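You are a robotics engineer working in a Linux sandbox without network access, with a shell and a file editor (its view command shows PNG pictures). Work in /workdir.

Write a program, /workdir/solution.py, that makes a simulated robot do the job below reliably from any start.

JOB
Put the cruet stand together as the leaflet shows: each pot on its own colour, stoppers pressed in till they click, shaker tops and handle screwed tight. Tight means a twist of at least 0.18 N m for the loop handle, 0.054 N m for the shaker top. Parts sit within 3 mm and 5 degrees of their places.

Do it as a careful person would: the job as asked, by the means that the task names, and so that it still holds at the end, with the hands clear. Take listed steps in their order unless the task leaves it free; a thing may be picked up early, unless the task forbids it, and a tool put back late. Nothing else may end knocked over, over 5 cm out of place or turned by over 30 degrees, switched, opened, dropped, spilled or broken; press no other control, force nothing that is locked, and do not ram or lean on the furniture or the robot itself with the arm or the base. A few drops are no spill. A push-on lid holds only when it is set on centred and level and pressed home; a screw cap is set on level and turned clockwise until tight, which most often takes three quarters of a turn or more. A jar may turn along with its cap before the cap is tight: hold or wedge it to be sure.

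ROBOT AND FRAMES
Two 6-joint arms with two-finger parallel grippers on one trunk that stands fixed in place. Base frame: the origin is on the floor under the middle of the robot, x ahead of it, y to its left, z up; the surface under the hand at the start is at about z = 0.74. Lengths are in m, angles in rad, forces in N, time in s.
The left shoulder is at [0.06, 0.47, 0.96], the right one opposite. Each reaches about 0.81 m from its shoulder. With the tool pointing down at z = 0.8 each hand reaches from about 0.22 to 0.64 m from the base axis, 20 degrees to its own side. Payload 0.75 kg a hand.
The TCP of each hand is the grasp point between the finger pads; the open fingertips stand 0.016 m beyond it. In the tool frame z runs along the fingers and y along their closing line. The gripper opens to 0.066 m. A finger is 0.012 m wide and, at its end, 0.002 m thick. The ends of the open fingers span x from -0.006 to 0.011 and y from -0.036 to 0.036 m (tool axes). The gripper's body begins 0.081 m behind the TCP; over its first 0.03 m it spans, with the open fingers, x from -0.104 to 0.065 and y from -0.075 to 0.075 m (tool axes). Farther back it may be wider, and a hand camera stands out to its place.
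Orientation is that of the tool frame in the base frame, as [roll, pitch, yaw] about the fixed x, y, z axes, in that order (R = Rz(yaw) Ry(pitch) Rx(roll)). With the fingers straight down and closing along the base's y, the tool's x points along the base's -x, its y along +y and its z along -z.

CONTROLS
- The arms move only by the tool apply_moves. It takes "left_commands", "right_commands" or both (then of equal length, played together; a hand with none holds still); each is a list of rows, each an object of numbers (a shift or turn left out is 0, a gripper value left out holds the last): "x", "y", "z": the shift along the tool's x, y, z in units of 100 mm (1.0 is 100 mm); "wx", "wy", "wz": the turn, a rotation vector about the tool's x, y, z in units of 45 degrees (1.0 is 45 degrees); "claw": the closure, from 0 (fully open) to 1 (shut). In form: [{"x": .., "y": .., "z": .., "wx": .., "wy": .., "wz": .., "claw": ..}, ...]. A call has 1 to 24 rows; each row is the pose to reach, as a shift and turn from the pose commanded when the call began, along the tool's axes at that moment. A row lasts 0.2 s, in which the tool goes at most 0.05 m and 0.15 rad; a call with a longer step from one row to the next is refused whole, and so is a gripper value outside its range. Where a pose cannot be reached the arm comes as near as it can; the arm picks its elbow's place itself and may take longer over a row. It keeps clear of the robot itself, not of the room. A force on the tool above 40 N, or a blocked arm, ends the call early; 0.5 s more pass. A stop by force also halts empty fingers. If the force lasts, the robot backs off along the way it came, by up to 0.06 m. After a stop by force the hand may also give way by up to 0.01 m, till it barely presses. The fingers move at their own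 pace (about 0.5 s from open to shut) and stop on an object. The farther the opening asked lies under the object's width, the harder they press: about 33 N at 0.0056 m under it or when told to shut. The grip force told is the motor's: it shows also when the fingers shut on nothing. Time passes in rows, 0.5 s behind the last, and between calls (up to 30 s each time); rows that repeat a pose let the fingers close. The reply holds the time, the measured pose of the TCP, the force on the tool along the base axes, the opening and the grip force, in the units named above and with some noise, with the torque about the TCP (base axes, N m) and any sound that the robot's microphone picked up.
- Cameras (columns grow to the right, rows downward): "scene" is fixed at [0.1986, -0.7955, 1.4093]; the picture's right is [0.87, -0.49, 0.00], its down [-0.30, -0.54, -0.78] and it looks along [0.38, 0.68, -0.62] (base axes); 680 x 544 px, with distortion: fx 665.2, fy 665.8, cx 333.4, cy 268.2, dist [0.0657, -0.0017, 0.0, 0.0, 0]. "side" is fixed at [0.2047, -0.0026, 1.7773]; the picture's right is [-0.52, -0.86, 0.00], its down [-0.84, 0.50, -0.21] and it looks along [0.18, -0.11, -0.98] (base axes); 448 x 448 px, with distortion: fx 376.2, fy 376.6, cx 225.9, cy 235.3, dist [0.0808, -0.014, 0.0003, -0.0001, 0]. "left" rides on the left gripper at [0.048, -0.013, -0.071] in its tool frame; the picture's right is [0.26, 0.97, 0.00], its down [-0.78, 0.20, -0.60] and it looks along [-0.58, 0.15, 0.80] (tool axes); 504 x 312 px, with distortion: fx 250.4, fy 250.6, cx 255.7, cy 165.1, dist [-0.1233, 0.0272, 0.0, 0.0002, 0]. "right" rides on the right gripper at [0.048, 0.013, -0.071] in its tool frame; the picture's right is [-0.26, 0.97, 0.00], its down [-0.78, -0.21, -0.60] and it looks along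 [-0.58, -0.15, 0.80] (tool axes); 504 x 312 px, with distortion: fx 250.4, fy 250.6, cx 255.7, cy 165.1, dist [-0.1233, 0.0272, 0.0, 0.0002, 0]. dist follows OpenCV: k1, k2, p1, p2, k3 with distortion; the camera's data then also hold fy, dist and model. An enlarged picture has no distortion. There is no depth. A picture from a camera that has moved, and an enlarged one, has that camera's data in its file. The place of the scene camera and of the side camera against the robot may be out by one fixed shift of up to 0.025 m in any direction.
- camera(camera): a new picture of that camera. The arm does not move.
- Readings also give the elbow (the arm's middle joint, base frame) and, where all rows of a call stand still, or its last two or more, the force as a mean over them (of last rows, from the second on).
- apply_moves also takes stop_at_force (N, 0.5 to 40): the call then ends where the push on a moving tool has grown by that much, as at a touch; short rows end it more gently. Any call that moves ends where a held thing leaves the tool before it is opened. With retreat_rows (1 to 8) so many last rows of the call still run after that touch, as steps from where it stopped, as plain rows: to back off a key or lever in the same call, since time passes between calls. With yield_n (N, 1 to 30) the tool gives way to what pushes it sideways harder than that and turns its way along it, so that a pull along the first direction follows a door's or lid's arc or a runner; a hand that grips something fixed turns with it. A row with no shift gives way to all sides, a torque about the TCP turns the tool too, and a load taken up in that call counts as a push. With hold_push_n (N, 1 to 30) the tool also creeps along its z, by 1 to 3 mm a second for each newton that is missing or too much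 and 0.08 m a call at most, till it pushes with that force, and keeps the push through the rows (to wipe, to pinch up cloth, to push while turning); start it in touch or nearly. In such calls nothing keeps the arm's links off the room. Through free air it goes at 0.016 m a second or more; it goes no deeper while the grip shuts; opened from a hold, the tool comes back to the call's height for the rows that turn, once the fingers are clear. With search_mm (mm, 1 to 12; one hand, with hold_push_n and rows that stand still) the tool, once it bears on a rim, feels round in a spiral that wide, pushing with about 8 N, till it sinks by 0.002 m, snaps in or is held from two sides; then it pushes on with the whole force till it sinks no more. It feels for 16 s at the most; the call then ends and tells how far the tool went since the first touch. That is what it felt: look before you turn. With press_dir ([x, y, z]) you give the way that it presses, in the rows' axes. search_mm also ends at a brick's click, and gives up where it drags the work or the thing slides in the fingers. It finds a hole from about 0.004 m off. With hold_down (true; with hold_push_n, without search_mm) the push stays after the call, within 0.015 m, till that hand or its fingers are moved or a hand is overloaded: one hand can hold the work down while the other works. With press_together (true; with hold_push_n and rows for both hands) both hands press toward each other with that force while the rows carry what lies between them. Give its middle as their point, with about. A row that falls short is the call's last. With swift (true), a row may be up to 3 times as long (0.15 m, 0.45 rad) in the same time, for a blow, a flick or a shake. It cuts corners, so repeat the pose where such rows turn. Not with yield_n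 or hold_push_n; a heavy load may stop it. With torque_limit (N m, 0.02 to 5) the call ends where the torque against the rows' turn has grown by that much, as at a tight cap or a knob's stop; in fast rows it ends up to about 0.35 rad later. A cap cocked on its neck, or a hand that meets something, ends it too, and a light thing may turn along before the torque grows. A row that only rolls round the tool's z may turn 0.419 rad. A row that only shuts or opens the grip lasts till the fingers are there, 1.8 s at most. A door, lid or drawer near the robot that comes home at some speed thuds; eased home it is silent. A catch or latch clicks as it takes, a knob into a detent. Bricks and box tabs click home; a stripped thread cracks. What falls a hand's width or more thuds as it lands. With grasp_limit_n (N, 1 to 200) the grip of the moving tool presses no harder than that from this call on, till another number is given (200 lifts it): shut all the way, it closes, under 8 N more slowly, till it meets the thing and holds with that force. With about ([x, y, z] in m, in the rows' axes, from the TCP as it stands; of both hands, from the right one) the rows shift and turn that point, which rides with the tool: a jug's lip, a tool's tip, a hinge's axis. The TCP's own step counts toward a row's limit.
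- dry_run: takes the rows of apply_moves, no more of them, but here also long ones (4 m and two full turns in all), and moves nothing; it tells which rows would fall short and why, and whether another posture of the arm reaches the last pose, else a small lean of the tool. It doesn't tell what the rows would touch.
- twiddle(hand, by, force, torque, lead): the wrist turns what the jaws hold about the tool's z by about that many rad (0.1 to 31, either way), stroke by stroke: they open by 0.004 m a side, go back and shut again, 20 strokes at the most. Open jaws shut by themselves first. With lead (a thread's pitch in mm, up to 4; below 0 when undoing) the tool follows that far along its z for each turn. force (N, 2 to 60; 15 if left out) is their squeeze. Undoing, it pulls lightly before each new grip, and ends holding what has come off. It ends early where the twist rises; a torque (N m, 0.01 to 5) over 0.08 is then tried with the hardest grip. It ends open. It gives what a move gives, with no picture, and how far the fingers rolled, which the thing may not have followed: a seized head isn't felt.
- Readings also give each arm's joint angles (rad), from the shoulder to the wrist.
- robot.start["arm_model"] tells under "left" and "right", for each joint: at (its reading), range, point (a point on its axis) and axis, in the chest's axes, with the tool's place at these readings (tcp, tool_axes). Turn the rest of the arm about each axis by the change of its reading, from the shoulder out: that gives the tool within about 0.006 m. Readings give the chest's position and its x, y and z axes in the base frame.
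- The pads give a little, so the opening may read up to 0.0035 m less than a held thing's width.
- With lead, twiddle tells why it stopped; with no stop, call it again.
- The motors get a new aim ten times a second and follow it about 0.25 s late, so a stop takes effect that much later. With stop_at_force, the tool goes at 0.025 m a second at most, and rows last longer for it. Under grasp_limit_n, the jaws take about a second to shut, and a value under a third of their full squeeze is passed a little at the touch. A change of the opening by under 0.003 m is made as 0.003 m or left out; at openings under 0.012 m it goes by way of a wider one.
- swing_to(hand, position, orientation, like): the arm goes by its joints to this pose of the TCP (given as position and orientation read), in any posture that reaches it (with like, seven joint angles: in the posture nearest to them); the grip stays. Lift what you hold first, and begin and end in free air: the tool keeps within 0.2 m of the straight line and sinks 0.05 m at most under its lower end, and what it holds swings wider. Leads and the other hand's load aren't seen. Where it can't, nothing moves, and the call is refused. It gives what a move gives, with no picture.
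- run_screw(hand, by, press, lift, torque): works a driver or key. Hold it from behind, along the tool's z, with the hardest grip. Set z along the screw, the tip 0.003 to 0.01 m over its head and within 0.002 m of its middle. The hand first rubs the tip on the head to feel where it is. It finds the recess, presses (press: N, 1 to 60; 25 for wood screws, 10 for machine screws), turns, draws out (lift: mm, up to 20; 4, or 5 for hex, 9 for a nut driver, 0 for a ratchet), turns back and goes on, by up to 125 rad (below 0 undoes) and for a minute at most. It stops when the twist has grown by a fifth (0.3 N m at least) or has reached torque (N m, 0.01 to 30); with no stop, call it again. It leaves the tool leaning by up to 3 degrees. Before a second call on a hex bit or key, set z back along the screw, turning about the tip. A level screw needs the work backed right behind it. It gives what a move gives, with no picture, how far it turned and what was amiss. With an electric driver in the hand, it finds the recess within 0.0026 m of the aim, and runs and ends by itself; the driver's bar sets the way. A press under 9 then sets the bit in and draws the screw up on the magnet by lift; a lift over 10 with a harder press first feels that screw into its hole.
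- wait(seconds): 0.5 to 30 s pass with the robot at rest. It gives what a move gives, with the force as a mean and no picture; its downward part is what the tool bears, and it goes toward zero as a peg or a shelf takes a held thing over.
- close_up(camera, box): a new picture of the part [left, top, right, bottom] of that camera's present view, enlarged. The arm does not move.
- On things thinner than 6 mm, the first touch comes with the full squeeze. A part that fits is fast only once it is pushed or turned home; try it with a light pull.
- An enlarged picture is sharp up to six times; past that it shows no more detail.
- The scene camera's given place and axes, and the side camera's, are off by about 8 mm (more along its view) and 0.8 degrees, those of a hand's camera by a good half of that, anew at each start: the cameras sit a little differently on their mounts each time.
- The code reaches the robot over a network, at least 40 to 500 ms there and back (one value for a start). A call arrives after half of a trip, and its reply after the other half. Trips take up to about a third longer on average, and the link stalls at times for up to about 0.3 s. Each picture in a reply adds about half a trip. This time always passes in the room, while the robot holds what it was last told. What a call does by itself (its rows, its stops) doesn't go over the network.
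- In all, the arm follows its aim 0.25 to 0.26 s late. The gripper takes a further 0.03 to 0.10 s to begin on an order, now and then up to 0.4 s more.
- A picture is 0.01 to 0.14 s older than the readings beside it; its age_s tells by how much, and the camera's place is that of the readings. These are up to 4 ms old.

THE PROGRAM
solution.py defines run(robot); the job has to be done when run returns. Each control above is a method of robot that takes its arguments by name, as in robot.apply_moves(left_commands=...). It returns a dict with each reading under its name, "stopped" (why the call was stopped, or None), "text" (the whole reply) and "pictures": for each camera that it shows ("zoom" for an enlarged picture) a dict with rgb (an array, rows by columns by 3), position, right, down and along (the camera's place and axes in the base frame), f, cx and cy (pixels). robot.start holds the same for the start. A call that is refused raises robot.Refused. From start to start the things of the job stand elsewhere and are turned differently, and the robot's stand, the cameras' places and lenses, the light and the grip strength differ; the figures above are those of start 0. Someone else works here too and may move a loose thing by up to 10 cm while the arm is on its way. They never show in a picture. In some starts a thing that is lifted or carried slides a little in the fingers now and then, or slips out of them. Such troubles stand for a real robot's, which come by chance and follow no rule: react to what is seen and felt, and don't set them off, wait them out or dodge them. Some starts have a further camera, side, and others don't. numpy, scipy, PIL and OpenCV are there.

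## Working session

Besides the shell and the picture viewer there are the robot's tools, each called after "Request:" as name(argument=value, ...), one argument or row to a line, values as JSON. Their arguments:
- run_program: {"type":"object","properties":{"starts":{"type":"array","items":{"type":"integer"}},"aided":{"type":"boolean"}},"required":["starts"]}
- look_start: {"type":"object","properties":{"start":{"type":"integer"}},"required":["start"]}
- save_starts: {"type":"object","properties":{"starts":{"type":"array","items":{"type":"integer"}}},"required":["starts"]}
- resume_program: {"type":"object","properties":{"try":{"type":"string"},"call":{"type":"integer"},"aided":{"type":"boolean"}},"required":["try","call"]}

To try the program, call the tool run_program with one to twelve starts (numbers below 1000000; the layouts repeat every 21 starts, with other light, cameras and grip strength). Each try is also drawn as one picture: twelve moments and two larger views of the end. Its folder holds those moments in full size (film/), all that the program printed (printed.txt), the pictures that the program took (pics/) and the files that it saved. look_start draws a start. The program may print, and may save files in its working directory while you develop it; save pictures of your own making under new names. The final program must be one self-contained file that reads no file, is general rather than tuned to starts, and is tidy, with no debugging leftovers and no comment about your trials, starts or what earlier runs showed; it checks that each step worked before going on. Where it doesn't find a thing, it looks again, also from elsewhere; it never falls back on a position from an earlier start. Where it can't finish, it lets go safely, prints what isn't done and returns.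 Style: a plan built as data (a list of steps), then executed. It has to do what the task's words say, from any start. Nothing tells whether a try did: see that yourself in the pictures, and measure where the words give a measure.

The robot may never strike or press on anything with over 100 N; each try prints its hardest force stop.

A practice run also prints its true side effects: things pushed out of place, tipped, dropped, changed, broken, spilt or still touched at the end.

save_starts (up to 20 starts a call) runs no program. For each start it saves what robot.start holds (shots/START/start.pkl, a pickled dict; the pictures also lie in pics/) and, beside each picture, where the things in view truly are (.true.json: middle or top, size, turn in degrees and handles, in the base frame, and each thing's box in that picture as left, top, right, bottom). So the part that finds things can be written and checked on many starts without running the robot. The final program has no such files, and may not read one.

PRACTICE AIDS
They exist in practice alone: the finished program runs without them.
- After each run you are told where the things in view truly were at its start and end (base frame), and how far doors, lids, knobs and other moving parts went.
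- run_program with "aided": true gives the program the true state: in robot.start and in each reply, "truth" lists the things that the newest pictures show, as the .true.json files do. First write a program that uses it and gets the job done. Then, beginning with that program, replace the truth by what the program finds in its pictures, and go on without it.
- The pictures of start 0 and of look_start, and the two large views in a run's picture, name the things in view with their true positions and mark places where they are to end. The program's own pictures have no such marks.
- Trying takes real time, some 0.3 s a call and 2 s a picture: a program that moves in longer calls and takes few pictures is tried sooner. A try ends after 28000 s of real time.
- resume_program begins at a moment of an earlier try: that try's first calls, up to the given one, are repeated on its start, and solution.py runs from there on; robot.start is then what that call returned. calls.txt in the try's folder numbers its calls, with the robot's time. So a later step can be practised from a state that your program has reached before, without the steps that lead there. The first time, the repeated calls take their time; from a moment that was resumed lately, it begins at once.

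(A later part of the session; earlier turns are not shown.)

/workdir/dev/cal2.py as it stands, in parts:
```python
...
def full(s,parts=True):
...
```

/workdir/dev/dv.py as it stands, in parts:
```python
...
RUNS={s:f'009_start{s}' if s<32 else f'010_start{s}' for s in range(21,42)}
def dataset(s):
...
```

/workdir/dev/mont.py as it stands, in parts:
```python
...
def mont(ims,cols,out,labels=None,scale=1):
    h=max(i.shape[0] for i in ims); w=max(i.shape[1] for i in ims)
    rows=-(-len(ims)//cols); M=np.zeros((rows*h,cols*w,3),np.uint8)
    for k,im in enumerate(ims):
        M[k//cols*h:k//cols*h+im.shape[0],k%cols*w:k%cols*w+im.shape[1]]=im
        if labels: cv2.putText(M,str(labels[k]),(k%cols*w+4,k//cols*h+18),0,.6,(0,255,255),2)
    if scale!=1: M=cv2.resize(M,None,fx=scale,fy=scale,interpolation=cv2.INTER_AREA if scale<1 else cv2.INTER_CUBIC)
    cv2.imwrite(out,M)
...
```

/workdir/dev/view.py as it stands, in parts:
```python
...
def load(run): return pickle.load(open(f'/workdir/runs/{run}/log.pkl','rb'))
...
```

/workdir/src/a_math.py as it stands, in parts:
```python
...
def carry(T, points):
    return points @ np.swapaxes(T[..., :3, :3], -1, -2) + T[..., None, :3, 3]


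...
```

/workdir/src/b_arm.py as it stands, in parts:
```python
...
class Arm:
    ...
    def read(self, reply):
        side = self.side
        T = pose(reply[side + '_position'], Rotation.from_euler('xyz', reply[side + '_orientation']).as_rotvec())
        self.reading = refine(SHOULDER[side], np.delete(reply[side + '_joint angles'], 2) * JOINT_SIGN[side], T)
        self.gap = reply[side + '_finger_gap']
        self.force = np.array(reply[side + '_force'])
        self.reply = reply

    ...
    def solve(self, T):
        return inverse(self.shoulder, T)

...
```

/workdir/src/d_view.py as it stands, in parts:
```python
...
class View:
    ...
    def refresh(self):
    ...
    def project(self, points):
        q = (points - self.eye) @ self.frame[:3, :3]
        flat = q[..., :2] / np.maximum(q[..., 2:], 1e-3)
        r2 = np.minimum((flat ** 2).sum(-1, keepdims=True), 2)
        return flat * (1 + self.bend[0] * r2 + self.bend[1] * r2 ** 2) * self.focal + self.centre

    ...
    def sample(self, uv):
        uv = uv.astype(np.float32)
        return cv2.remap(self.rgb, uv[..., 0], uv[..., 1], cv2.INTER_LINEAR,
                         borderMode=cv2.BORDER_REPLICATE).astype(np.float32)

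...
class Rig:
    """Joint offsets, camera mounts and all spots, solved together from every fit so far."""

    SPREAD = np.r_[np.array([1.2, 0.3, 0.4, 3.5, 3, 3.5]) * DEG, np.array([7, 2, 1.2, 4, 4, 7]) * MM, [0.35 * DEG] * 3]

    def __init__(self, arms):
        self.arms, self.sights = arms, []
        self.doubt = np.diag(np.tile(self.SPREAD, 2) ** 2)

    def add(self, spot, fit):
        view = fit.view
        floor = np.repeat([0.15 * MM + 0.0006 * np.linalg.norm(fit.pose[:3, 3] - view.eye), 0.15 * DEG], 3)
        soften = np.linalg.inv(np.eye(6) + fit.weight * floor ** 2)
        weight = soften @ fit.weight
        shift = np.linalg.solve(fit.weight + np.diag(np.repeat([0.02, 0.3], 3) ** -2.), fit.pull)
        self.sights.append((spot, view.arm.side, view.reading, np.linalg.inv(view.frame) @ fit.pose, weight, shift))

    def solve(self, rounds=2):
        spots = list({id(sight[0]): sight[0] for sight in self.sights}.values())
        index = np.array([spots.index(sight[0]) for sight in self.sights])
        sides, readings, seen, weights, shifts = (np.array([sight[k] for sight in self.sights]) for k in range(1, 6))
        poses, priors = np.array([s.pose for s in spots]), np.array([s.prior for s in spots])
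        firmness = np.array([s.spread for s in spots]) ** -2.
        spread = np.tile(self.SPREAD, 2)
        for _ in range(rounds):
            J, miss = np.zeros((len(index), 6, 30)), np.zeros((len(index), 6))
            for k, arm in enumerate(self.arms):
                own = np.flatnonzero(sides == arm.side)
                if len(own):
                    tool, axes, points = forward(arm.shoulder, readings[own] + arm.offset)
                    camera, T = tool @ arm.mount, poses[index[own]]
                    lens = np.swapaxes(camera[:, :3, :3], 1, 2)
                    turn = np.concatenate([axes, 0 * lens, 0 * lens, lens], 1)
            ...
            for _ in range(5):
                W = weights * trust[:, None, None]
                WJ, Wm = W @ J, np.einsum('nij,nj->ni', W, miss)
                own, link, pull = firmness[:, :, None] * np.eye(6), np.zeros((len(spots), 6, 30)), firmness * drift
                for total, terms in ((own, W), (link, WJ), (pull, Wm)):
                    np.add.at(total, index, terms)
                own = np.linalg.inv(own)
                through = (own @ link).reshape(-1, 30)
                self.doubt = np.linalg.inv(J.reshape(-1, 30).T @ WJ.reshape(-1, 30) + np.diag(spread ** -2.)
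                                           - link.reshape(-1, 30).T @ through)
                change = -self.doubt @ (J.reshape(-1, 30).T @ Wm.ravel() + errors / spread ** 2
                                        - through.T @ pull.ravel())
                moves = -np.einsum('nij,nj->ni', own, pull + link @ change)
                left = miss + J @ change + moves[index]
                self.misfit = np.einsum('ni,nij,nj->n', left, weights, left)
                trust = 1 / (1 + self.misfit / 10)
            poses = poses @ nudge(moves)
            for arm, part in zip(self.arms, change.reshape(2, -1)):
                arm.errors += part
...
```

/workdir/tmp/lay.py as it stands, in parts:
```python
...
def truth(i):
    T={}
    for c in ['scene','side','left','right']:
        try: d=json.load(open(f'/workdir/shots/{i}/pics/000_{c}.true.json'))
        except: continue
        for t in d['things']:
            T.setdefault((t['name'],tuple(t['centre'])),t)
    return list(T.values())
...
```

View /workdir/start0/pics/000_scene.png

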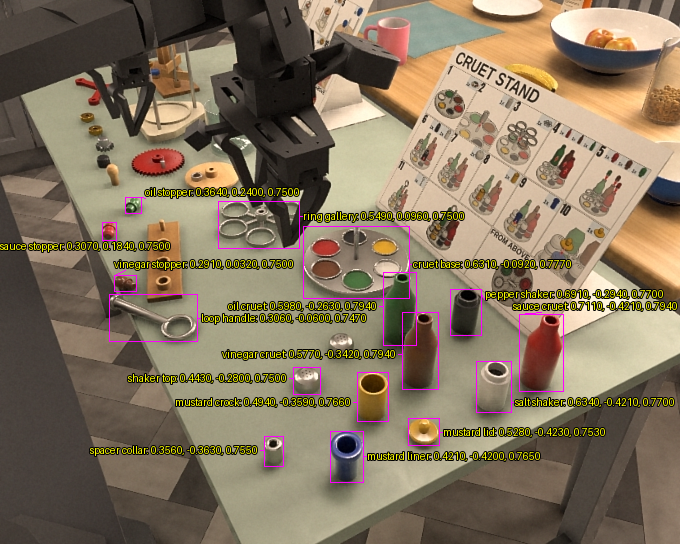

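View /workdir/tmp/leaf.png

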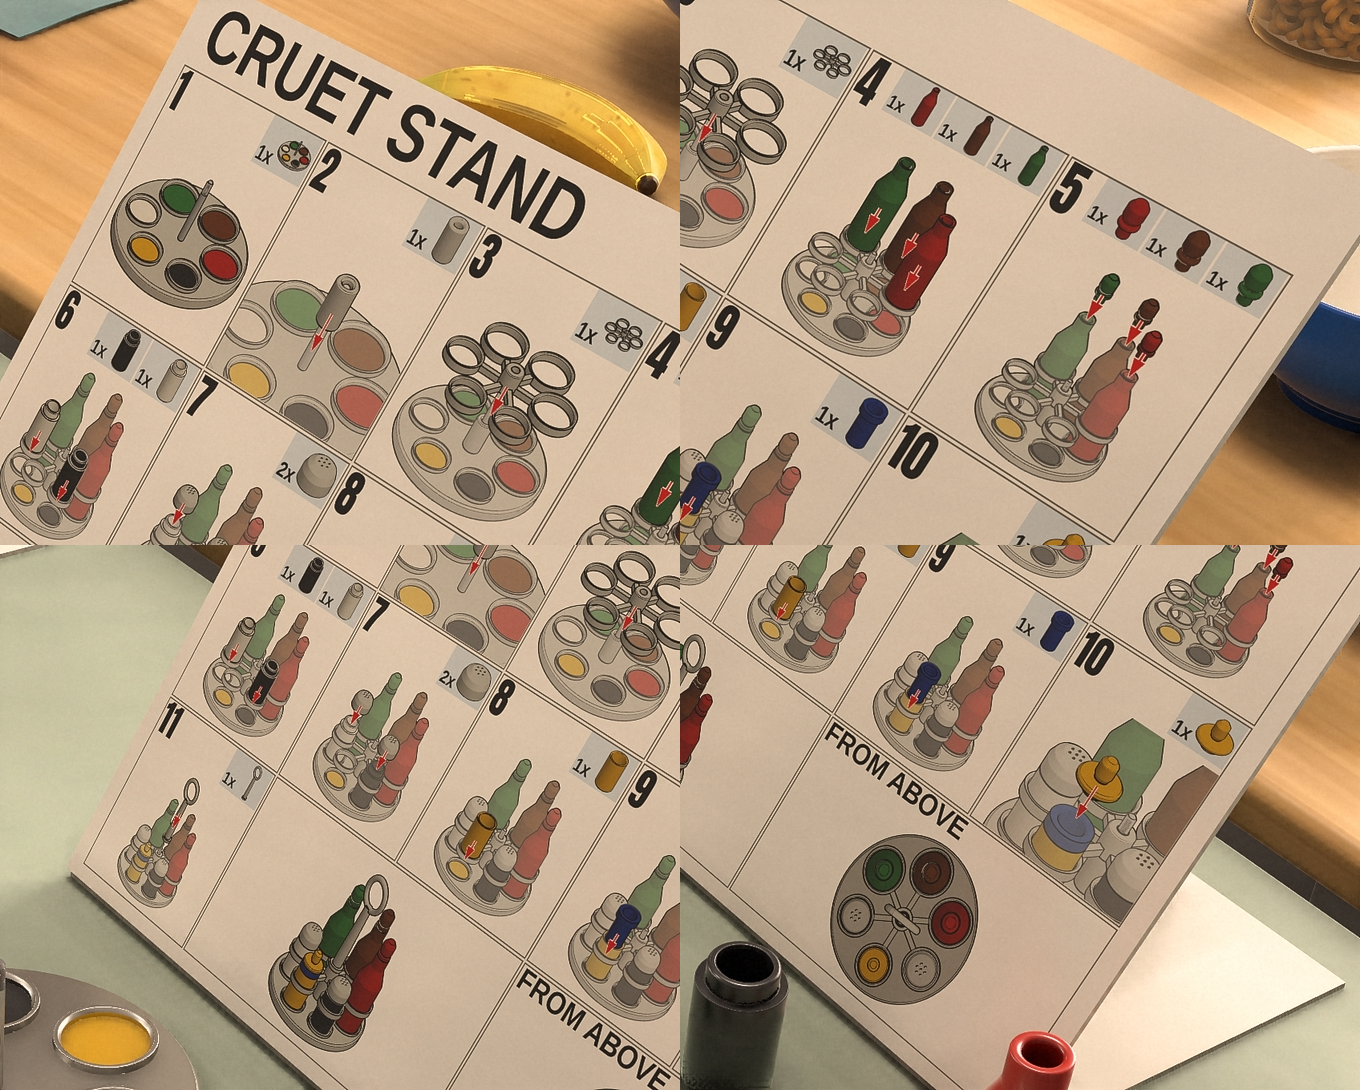

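View /workdir/tmp/parts.png

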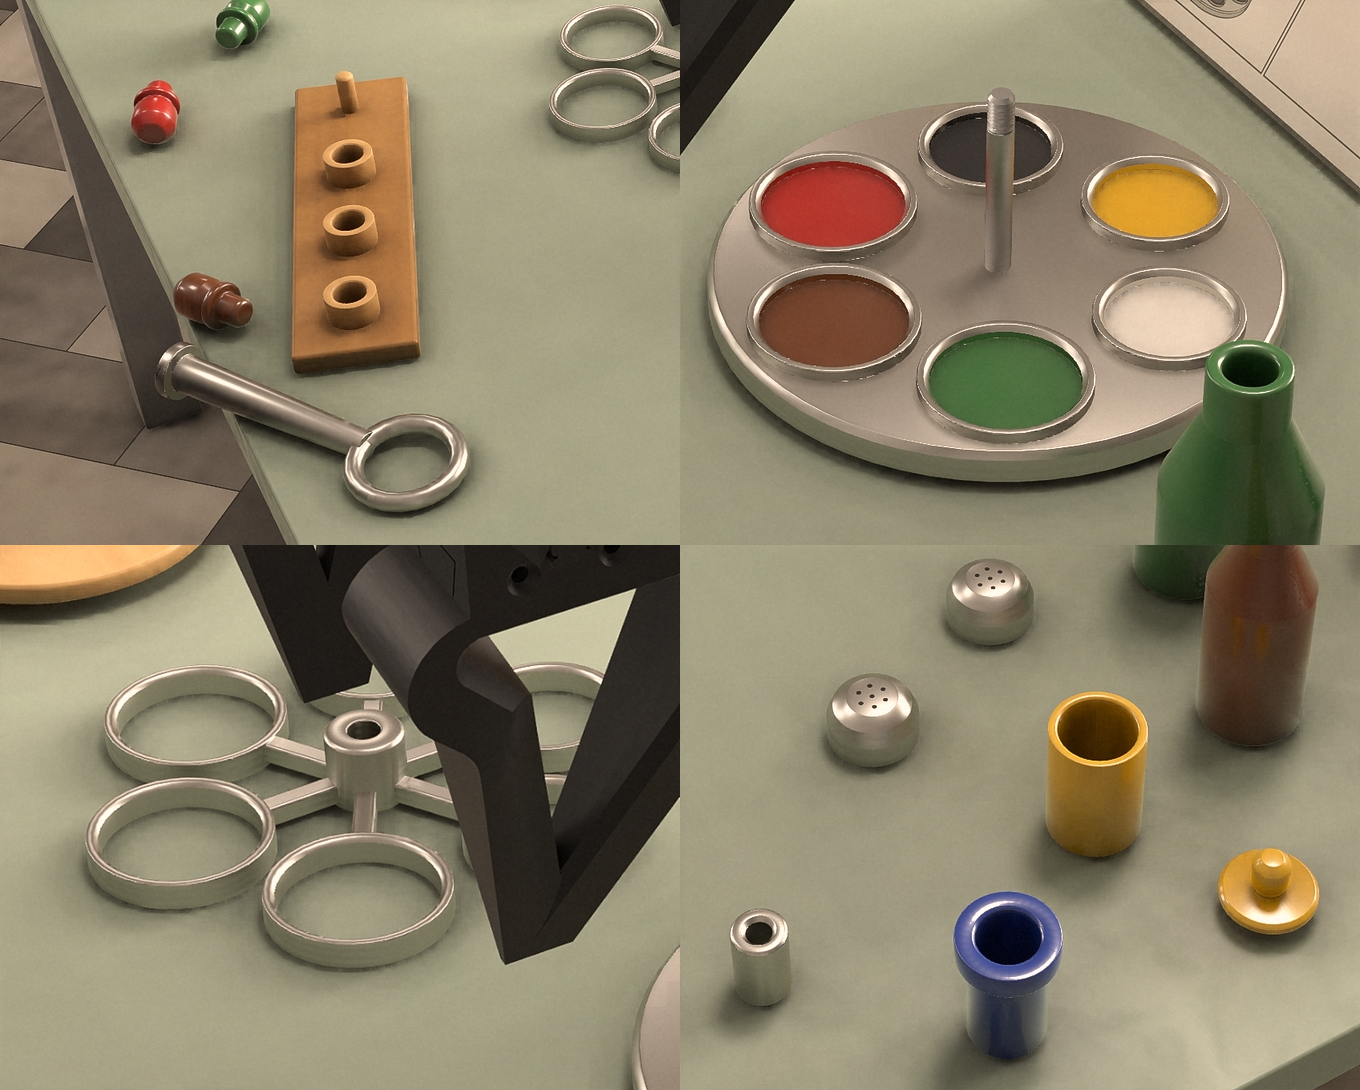

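```bash
cd /workdir; cat tmp/lay.py; cat > dev/t0.py <<'E'
from dv import *
for s in range(21,42):
    L=rec.read(RUNS[s]); truth={}
    for l in L:
        for t in l[2].get('truth',[]): truth[t['name']]=t
    o=[]
    for n in ('cruet base','oil stopper','vinegar stopper','sauce stopper','loop handle'):
        t=truth.get(n); o.append('%s %s t%d y%d'%(n[:3],np.round(t['centre'],3),t['tilt'],t['yaw']) if t else n+' ?')
    print(s,' | '.join(o))
print({n:t['size'] for n,t in truth.items()})
E
python3 dev/t0.py | sed 's/  */ /g'
```

```text
import json,glob,numpy as np,cv2
def truth(i):
    T={}
    for c in ['scene','side','left','right']:
        try: d=json.load(open(f'/workdir/shots/{i}/pics/000_{c}.true.json'))
        except: continue
        for t in d['things']:
            T.setdefault((t['name'],tuple(t['centre'])),t)
    return list(T.values())
if __name__=='__main__':
    names={}
    for i in range(40):
        T=truth(i)
        for t in T: names.setdefault(t['name'],[]).append((i,t))
    for n,l in names.items():
        c=np.array([t['centre'] for i,t in l]); 
        dr=np.hypot(c[:,0]-.06,c[:,1]+.47); dl=np.hypot(c[:,0]-.06,c[:,1]-.47)
        print(f"{n:18s} n={len(l)} x {c[:,0].min():.2f}..{c[:,0].max():.2f} y {c[:,1].min():.2f}..{c[:,1].max():.2f} z {c[:,2].min():.3f}..{c[:,2].max():.3f} dR {dr.min():.2f}..{dr.max():.2f} dL {dl.min():.2f}..{dl.max():.2f} best {np.minimum(dr,dl).max():.2f}", set(tuple(t['size']) for i,t in l), sorted(set(t['tilt'] for i,t in l)))
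    for i,t in names['cruet base']:
        c=t['centre']; print(i,c,t['yaw'],round(np.hypot(c[0]-.06,c[1]+.47),3),round(np.hypot(c[0]-.06,c[1]-.47),3))
21 cru [ 0.63 -0.09 0.78] t0 y91 | oil [0.36 0.24 0.75] t92 y133 | vin [0.29 0.03 0.75] t92 y-155 | sau [0.31 0.18 0.75] t92 y-41 | loo [ 0.31 -0.06 0.75] t92 y34
22 cru [ 0.55 -0.02 0.78] t0 y-75 | oil [0.44 0.23 0.75] t92 y-157 | vin [0.31 0.09 0.75] t92 y-111 | sau [0.54 0.26 0.75] t92 y-13 | loo [0.36 0.11 0.75] t91 y6
23 cru [ 0.5 -0.09 0.78] t0 y-93 | oil [0.3 0.01 0.75] t92 y-156 | vin [0.43 0.1 0.75] t92 y-20 | sau [0.4 0.03 0.76] t132 y-1 | loo [0.32 0.27 0.75] t93 y128
24 cru [0.49 0.07 0.78] t0 y-99 | oil [0.33 0.34 0.75] t92 y92 | vin [0.39 0.29 0.75] t92 y152 | sau [ 0.44 -0.11 0.75] t92 y-152 | loo [0.4 0.35 0.75] t93 y57
25 cru [ 0.54 -0.02 0.78] t0 y-90 | oil [0.53 0.29 0.75] t92 y-73 | vin [ 0.48 -0.16 0.75] t92 y-163 | sau [ 0.31 -0.13 0.75] t92 y-8 | loo [0.32 0.21 0.75] t98 y-6
26 cru [0.49 0.03 0.78] t0 y-91 | oil [0.45 0.31 0.75] t92 y-91 | vin [0.43 0.25 0.75] t92 y-94 | sau [ 0.31 -0.2 0.75] t92 y123 | loo [0.35 0.04 0.75] t93 y-56
27 cru [0.54 0.08 0.78] t0 y-90 | oil [0.33 0.19 0.75] t92 y130 | vin [0.41 0.03 0.75] t92 y-160 | sau [0.32 0.07 0.75] t92 y-147 | loo [0.44 0.31 0.76] t95 y107
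28 cru [ 0.54 -0.02 0.78] t0 y-90 | oil [ 0.36 -0.02 0.75] t92 y169 | vin [0.32 0. 0.75] t92 y-172 | sau [0.5 0.27 0.75] t92 y-127 | loo [0.44 0.17 0.75] t97 y126
29 cru [0.59 0. 0.78] t0 y-21 | oil [0.4 0.32 0.75] t92 y90 | vin [0.43 0.32 0.75] t92 y153 | sau [0.38 0.06 0.75] t105 y-125 | loo [0.3 0.11 0.75] t92 y138
30 cru [0.62 0.1 0.78] t0 y1 | oil [0.47 0.02 0.75] t92 y-149 | vin [0.38 0.08 0.75] t92 y133 | sau [0.39 0.42 0.75] t92 y-93 | loo [0.39 0.16 0.76] t100 y22
31 cru [ 0.48 -0.09 0.78] t0 y-91 | oil [0.48 0.23 0.75] t92 y-100 | vin [0.29 0.17 0.75] t92 y162 | sau [ 0.37 -0.22 0.75] t92 y168 | loo [0.33 0.29 0.75] t93 y179
32 cru [0.56 0.28 0.78] t0 y153 | oil [0.33 0.17 0.75] t92 y-55 | vin [0.49 0.47 0.75] t92 y144 | sau [0.4 0.1 0.75] t92 y-146 | loo [0.35 0.39 0.75] t89 y146
33 cru [ 0.5 -0.06 0.78] t0 y16 | oil [0.34 0.29 0.75] t92 y139 | vin [0.28 0.02 0.75] t92 y-109 | sau [ 0.41 -0.22 0.75] t92 y-150 | loo [0.45 0.09 0.75] t93 y40
34 cru [0.5 0.06 0.78] t0 y-85 | oil [0.31 0.32 0.75] t92 y-139 | vin [ 0.35 -0.07 0.75] t92 y-152 | sau [0.42 0.19 0.75] t92 y149 | loo [0.49 0.28 0.75] t93 y-17
35 cru [ 0.54 -0.04 0.78] t0 y-93 | oil [0.3 0.18 0.75] t92 y-120 | vin [0.41 0.01 0.75] t92 y-28 | sau [ 0.4 -0.09 0.75] t92 y161 | loo [0.35 0.1 0.75] t98 y-91
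36 cru [ 0.47 -0.05 0.78] t0 y-86 | oil [0.4 0.23 0.75] t92 y113 | vin [ 0.27 -0.08 0.75] t92 y-102 | sau [ 0.28 -0.14 0.75] t92 y-178 | loo [0.33 0.03 0.76] t87 y117
37 cru [0.6 0.12 0.78] t0 y88 | oil [0.45 0.13 0.75] t92 y164 | vin [0.47 0.31 0.75] t92 y115 | sau [0.4 0.33 0.75] t92 y159 | loo [0.3 0.35 0.75] t93 y151
38 cru [ 0.58 -0.02 0.78] t0 y-97 | oil [0.43 0.3 0.75] t92 y-166 | vin [0.39 0.03 0.75] t92 y156 | sau [ 0.39 -0.15 0.75] t92 y-137 | loo [0.34 0.18 0.75] t90 y154
39 cru [ 0.46 -0.06 0.78] t0 y-2 | oil [0.4 0.12 0.75] t92 y-166 | vin [0.34 0.31 0.75] t92 y97 | sau [0.26 0.27 0.75] t92 y-18 | loo [0.4 0.24 0.75] t98 y95
40 cru [0.55 0.06 0.78] t0 y25 | oil [0.34 0.18 0.76] t92 y11 | vin [0.34 0.02 0.75] t92 y117 | sau [ 0.44 -0.13 0.75] t92 y157 | loo [ 0.41 -0.03 0.75] t93 y110
41 cru [0.49 0.03 0.78] t0 y-90 | oil [0.36 0.11 0.75] t92 y-109 | vin [ 0.28 -0.05 0.75] t92 y-177 | sau [0.29 0.23 0.75] t92 y126 | loo [0.41 0.19 0.75] t91 y-2
{'cruet base': [0.171, 0.172, 0.074], 'spacer collar': [0.02, 0.019, 0.03], 'ring gallery': [0.147, 0.159, 0.02], 'oil cruet': [0.042, 0.041, 0.108], 'vinegar cruet': [0.042, 0.041, 0.108], 'sauce cruet': [0.042, 0.041, 0.108], 'salt shaker': [0.036, 0.035, 0.061], 'mustard crock': [0.036, 0.035, 0.052], 'mustard liner': [0.036, 0.035, 0.051], 'mustard lid': [0.036, 0.035, 0.027], 'pepper shaker': [0.036, 0.035, 0.061], 'loop handle': [0.052, 0.024, 0.143], 'oil stopper': [0.021, 0.021, 0.035], 'vinegar stopper': [0.021, 0.021, 0.035], 'sauce stopper': [0.021, 0.021, 0.035], 'shaker top': [0.036, 0.035, 0.02]}
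```

```bash
cd /workdir; cat > dev/cal3.py <<'E'
from cal2 import *
out={}
for s in map(int,sys.argv[2:]):
    rig,D,things,fits,truth=full(s); free=np.array([a.errors.copy() for a in rig.arms])
    for n,(sh,sp,T) in things.items(): sp.prior=T; sp.spread[:2]=.0003
    old=Rig.SPREAD.copy(); Rig.SPREAD=old*np.r_[[2]*9,[1.5]*6]
    rig.solve(6); Rig.SPREAD=old
    out[s]=(free,np.array([a.errors.copy() for a in rig.arms]),np.sqrt(np.diag(rig.doubt)).reshape(2,-1),rig.sights,{id(sp):(n,T) for n,(sh,sp,T) in things.items()})
    out[s]=out[s][:3]+([(out[s][4][id(x[0])],)+x[1:] for x in rig.sights],)
    print(s,np.percentile(rig.misfit,[50,80]),flush=True)
pickle.dump(out,open(f'/workdir/tmp/cal3_{sys.argv[1]}.pkl','wb'))
E
export OMP_NUM_THREADS=1 OPENBLAS_NUM_THREADS=1
time (python3 dev/cal3.py a $(seq 21 31) > tmp/a.txt & python3 dev/cal3.py b $(seq 32 41) > tmp/b.txt; wait); cat tmp/a.txt tmp/b.txt | tr '\n' ' '
cat > dev/t0.py <<'E'
from cal1 import *
O={**pickle.load(open('tmp/cal3_a.pkl','rb')),**pickle.load(open('tmp/cal3_b.pkl','rb'))}
U=np.r_[[1/DEG]*6,[1000]*6,[1/DEG]*3]
for k in (0,1):
    E=np.array([o[1][k] for o in O.values()])*U
    print('side',k); print(E[:8].round(1)); print('mean',E.mean(0)); print('sd',E.std(0)); print('post',np.mean([o[2][k] for o in O.values()],0)*U)
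    print('free-fixed sd',np.std([(o[0][k]-o[1][k])*U for o in O.values()],0))
    C=np.corrcoef(E.T); print([(i,j,round(C[i,j],2)) for i in range(15) for j in range(i) if abs(C[i,j])>.55])
E
python3 dev/t0.py
```

```text
21 [2.32 6.05] 22 [2.38 4.97] 23 [2.38 4.17] 24 [2.   5.84] 25 [3.37 7.  ] 26 [4.59 8.81] 27 [2.79 6.01] 28 [3.25 6.43] 29 [3.21 5.78] 30 [4.12 9.81] 31 [3.04 6.11] 32 [2.76 4.24] 33 [2.98 5.95] 34 [3.29 7.61] 35 [2.16 4.28] 36 [2.49 4.98] 37 [2.54 5.54] 38 [2.25 4.92] 39 [3.13 5.6 ] 40 [2.55 6.89] 41 [3.39 6.86] side 0
[[  1.3  -0.1  -0.2  -3.8  -1.6  -3.9  -8.    1.8  -1.2   0.3   2.3   1.7  -0.6   0.2   0.1]
 [ -1.2  -0.    0.2   3.3  -1.4  -2.1  -1.8  -1.   -0.6   3.9  -6.4   5.3  -0.6   0.3   0.2]
 [  0.2   0.1   0.2  -1.4   2.3  -1.5   9.6   2.8   0.6  -0.2  -4.5  -2.6  -0.3  -0.1  -0.1]
 [  0.8  -0.2  -0.6  -2.6  -0.1   1.4  -3.5   2.2  -4.3  -5.8   3.4   2.7   0.2  -0.4  -0.3]
 [  0.2  -0.1  -0.   -1.1  -0.7  -0.4  -1.9   2.4  -1.   -1.7   4.2 -10.8  -0.   -0.   -0. ]
 [ -0.5   0.2  -0.1   1.2   0.4   0.2   2.8   0.3  -0.2  -2.7  -2.8  -2.7  -0.2   0.2   0.2]
 [  0.8   0.1   0.1  -2.2  -3.7   0.1 -13.8   1.8   1.6  -1.6  -0.4  -3.    0.   -0.1  -0.1]
 [ -0.4   0.3   0.3   0.8  -2.    4.3  -2.9   2.6   2.8   0.8   1.3  -3.2  -0.6  -0.1  -0.1]]
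mean [-0.03 -0.01  0.08 -0.12 -0.6  -0.31 -1.1   1.27 -0.43  0.15 -0.55 -0.25 -0.2  -0.02 -0.02]
sd [0.83 0.21 0.27 2.63 1.55 2.62 6.07 1.92 1.59 2.43 3.53 4.17 0.33 0.21 0.14]
post [0.06 0.12 0.1  0.02 0.04 0.53 0.69 0.58 1.01 0.64 0.52 0.53 0.07 0.32 0.42]
free-fixed sd [0.33 0.08 0.06 0.02 0.03 0.03 5.62 1.49 0.67 0.15 0.3  0.37 0.03 0.02 0.01]
[(3, 0, np.float64(-0.99)), (6, 4, np.float64(0.95)), (7, 0, np.float64(0.79)), (7, 3, np.float64(-0.85)), (14, 13, np.float64(0.98))]
side 1
[[ -0.3   0.1   0.    0.9  -3.9   1.2 -13.5  -2.1  -0.2   2.2   0.3   7.7  -0.2   0.1   0.1]
 [  0.4  -0.1   0.5  -1.5   2.    0.1   9.4  -0.6  -1.1  -3.3   5.1  -2.2   0.   -0.2  -0.1]
 [  0.2  -0.1   0.3  -0.6  -0.7  -2.9  -2.   -0.3  -0.4   0.8  -4.5  -8.8   0.2   0.1   0.1]
 [ -0.4  -0.4   0.3   1.   -0.3  -0.4  -1.4  -1.3  -1.6   2.7  -3.2  -8.9  -0.1  -0.1  -0.1]
 [  0.5  -0.2  -0.2  -1.7   0.7   3.1  -1.    0.8  -3.6   6.    6.5  -1.5   0.2  -0.1  -0.1]
 [ -0.7  -0.1  -0.2   2.2   1.3   0.6   1.7  -2.7  -3.4   3.8  -0.3   5.6   0.1   0.3   0.2]
 [  0.7  -0.1   0.3  -1.9  -0.9  -3.2  -1.1  -1.4  -1.4  -0.7   1.8   6.9   0.1  -0.3  -0.3]
 [ -1.2  -0.1   0.    4.9  -0.2  -3.4  -0.   -6.8  -0.6   2.9   5.7   1.5  -0.    0.   -0. ]]
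mean [ 0.02 -0.08  0.07 -0.01  0.05 -0.48 -0.05 -0.85 -1.53  0.68  0.87  0.97 -0.09  0.05  0.03]
sd [0.74 0.24 0.33 2.32 1.55 2.29 6.11 1.9  1.12 2.56 2.99 7.03 0.19 0.23 0.17]
post [0.05 0.1  0.09 0.03 0.05 0.52 0.51 0.45 0.92 0.59 0.46 0.49 0.06 0.32 0.42]
free-fixed sd [0.32 0.03 0.05 0.01 0.03 0.03 4.44 1.54 0.5  0.15 0.18 0.26 0.02 0.01 0.02]
[(1, 0, np.float64(0.57)), (2, 1, np.float64(-0.67)), (3, 0, np.float64(-0.99)), (6, 2, np.float64(0.64)), (6, 4, np.float64(0.96)), (7, 0, np.float64(0.69)), (7, 3, np.float64(-0.77)), (8, 2, np.float64(0.59)), (14, 13, np.float64(0.99))]
real	0m44.325s
user	1m22.450s
sys	0m0.752s
```

```bash
cd /workdir; cat > dev/t0.py <<'E'
from cal1 import *
O={**pickle.load(open('tmp/cal3_a.pkl','rb')),**pickle.load(open('tmp/cal3_b.pkl','rb'))}
U=np.r_[[1/DEG]*6,[1000]*6,[1/DEG]*3]
for name,E in (('L',np.array([o[1][0] for o in O.values()])*U),('R',np.array([o[1][1] for o in O.values()])*U),('both',np.vstack([o[1] for o in O.values()])*U)):
  for j in (0,1,2,6,7,8):
    X=np.c_[E[:,[3,4]+([1,2] if j>5 else [])],np.ones(len(E))]; c=np.linalg.lstsq(X,E[:,j],rcond=None)[0]; print(name,j,c.round(3),np.std(E[:,j]-X@c).round(2))
print(np.vstack([o[1] for o in O.values()]).std(0)*U)
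E=np.array([o[1] for o in O.values()])*U
print([round(np.corrcoef(E[:,0,j],E[:,1,j])[0,1],2) for j in range(15)])
E
python3 dev/t0.py
```

```text
L 0 [-0.31 -0.03 -0.09] 0.09
L 1 [ 0.04 -0.01 -0.01] 0.19
L 2 [ 0.   -0.01  0.07] 0.27
L 6 [-0.05  3.77  2.47  6.57  0.68] 1.0
L 7 [-0.78  0.32  3.2   1.54  1.29] 0.75
L 8 [-0.31 -0.17  7.12  5.11 -0.87] 0.65
R 0 [-0.32 -0.    0.01] 0.11
R 1 [-0.05 -0.05 -0.08] 0.18
R 2 [0.02 0.09 0.07] 0.29
R 6 [ 0.07  3.38  3.36  6.13 -0.38] 0.74
R 7 [-0.76 -0.06 -2.79 -0.77 -1.02] 1.15
R 8 [ 0.2  -0.16  4.91  4.46 -1.45] 0.46
both 0 [-0.31 -0.01 -0.03] 0.11
both 1 [ 0.   -0.03 -0.06] 0.22
both 2 [0.01 0.04 0.09] 0.29
both 6 [-0.    3.5   3.1   6.22  0.07] 1.07
both 7 [-0.64  0.01  1.37  0.93  0.17] 1.5
both 8 [-0.04 -0.26  4.51  4.56 -1.19] 0.86
[0.79 0.23 0.3  2.48 1.58 2.46 6.11 2.19 1.48 2.51 3.35 5.81 0.27 0.22 0.16]
[np.float64(0.2), np.float64(0.12), np.float64(0.06), np.float64(0.2), np.float64(0.24), np.float64(0.24), np.float64(0.26), np.float64(0.24), np.float64(0.13), np.float64(-0.48), np.float64(0.1), np.float64(-0.15), np.float64(-0.1), np.float64(0.57), np.float64(0.59)]
```

```bash
cd /workdir; python3 - <<'E'
import re
p='src/d_view.py'; s=open(p).read()
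s=s.replace("""    SPREAD = np.r_[np.array([1.2, 0.3, 0.4, 3.5, 3, 3.5]) * DEG, np.array([7, 2, 1.2, 4, 4, 7]) * MM, [0.35 * DEG] * 3]

    def __init__(self, arms):
        self.arms, self.sights = arms, []
        self.doubt = np.diag(np.tile(self.SPREAD, 2) ** 2)
""","""    def __init__(self, arms):
        self.arms, self.sights = arms, []
        # Errors that turn the hand leave the TCP nearly in place, so some of them go together.
        ties = np.eye(15)
        ties[0, 3], ties[6, [1, 2, 4]], ties[7, 3], ties[8, [1, 2]] = 0.315, (-0.18, -0.35, -0.2), 0.04, -0.26
        spread = np.r_[np.array([0.15, 0.3, 0.4, 3.5, 2.5, 3.5]) * DEG, np.array([1.3, 1.7, 1.4, 4, 4, 7]) * MM,
                       [0.35 * DEG] * 3]
        self.prior = np.kron(np.eye(2), ties.T / spread ** 2 @ ties)
        self.doubt = np.linalg.inv(self.prior)
""")
s=s.replace("        spread = np.tile(self.SPREAD, 2)\n","")
s=s.replace("WJ.reshape(-1, 30) + np.diag(spread ** -2.)","WJ.reshape(-1, 30) + self.prior")
s=s.replace("Wm.ravel() + errors / spread ** 2","Wm.ravel() + self.prior @ errors")
open(p,'w').write(s)
E
cat > dev/t1.py <<'E'
from cal2 import *
ims=[];C={}
for s in map(int,sys.argv[2:]):
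    rig,D,things,fits,truth=full(s)
    E=np.array([(sp.pose-T)[:2,3]*1000 for n,(sh,sp,T) in things.items() if any(n==k for k,_,_ in fits)])
    print(s,'mean',E.mean(0).round(1),'sd',E.std(0).round(1),'misfit',np.percentile(rig.misfit,[50,80]).round(1))
    C[s]=({a.side:a.errors.copy() for a in rig.arms},{n:sp.pose for n,(sh,sp,T) in things.items()})
pickle.dump(C,open(f'tmp/C_{sys.argv[1]}.pkl','wb'))
E
export OMP_NUM_THREADS=1 OPENBLAS_NUM_THREADS=1
python3 dev/t1.py a $(seq 21 31) > tmp/a.txt & python3 dev/t1.py b $(seq 32 41) > tmp/b.txt; wait; cat tmp/a.txt tmp/b.txt
cat > dev/t2.py <<'E'
from cal1 import *
C={**pickle.load(open('tmp/C_a.pkl','rb')),**pickle.load(open('tmp/C_b.pkl','rb'))}
ims=[]
for s in range(21,29):
    rig,D,truth=dataset(s)
    for a in rig.arms:
        a.errors[:]=C[s][0][a.side]
        for sg in (1,-1):
            X,Z=np.meshgrid(np.arange(-20,20,.2),np.arange(25,-15,-.2)); acc=[]
            for vs in D['survey']:
                if vs[0].arm is not a: continue
                v=vs[0].refresh(); P=carry(v.tool,np.stack([X,0*X+sg*33,Z],-1).reshape(-1,3)*MM); acc.append(v.sample(v.project(P).reshape(200,200,2)))
            im=np.clip(np.mean(acc,0)*1.5,0,255).astype(np.uint8)[:,:,::-1].copy()
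            im[:,100]=(0,0,255); im[125]=(0,0,255); im[45]=(255,0,0); ims.append(im)
mont(ims,8,'tmp/m.png')
E
python3 dev/t2.py
```

```text
21 mean [0.6 0.5] sd [0.7 0.6] misfit [2.3 4.9]
22 mean [0.  1.1] sd [0.6 0.6] misfit [2.3 5.3]
23 mean [ 1.  -0.3] sd [0.7 1. ] misfit [2.  3.2]
24 mean [0.6 0.8] sd [0.9 0.5] misfit [1.8 5.3]
25 mean [0.9 0.2] sd [1.  0.5] misfit [2.9 4.9]
26 mean [0.9 0.7] sd [1.1 1. ] misfit [3.8 9.2]
27 mean [0.6 0.2] sd [0.8 0.5] misfit [2.3 5.1]
28 mean [-0.7  0.3] sd [1.  0.6] misfit [2.4 5.2]
29 mean [-0.3  0.1] sd [0.6 0.7] misfit [2.5 5.2]
30 mean [ 1.2 -0.1] sd [0.7 0.5] misfit [3. 8.]
31 mean [-0.3 -0. ] sd [0.8 0.7] misfit [2.2 5. ]
32 mean [ 0.6 -0.4] sd [1.  0.5] misfit [1.9 3.6]
33 mean [1.1 0.7] sd [0.7 0.5] misfit [2.2 4.8]
34 mean [0.9 0.5] sd [0.7 0.8] misfit [2.7 5.3]
35 mean [0.5 0.1] sd [0.6 0.5] misfit [2. 4.]
36 mean [ 0.6 -0.9] sd [0.8 0.5] misfit [2.1 4.6]
37 mean [ 0.8 -0.7] sd [0.7 0.6] misfit [2.1 4.7]
38 mean [-0.3  0.1] sd [0.8 0.6] misfit [1.9 4.1]
39 mean [-0.6 -0.8] sd [1.  0.9] misfit [2.3 5.1]
40 mean [0.3 0. ] sd [0.7 0.5] misfit [2.4 5.5]
41 mean [-0.1 -1. ] sd [0.9 0.8] misfit [2.6 5.4]
```

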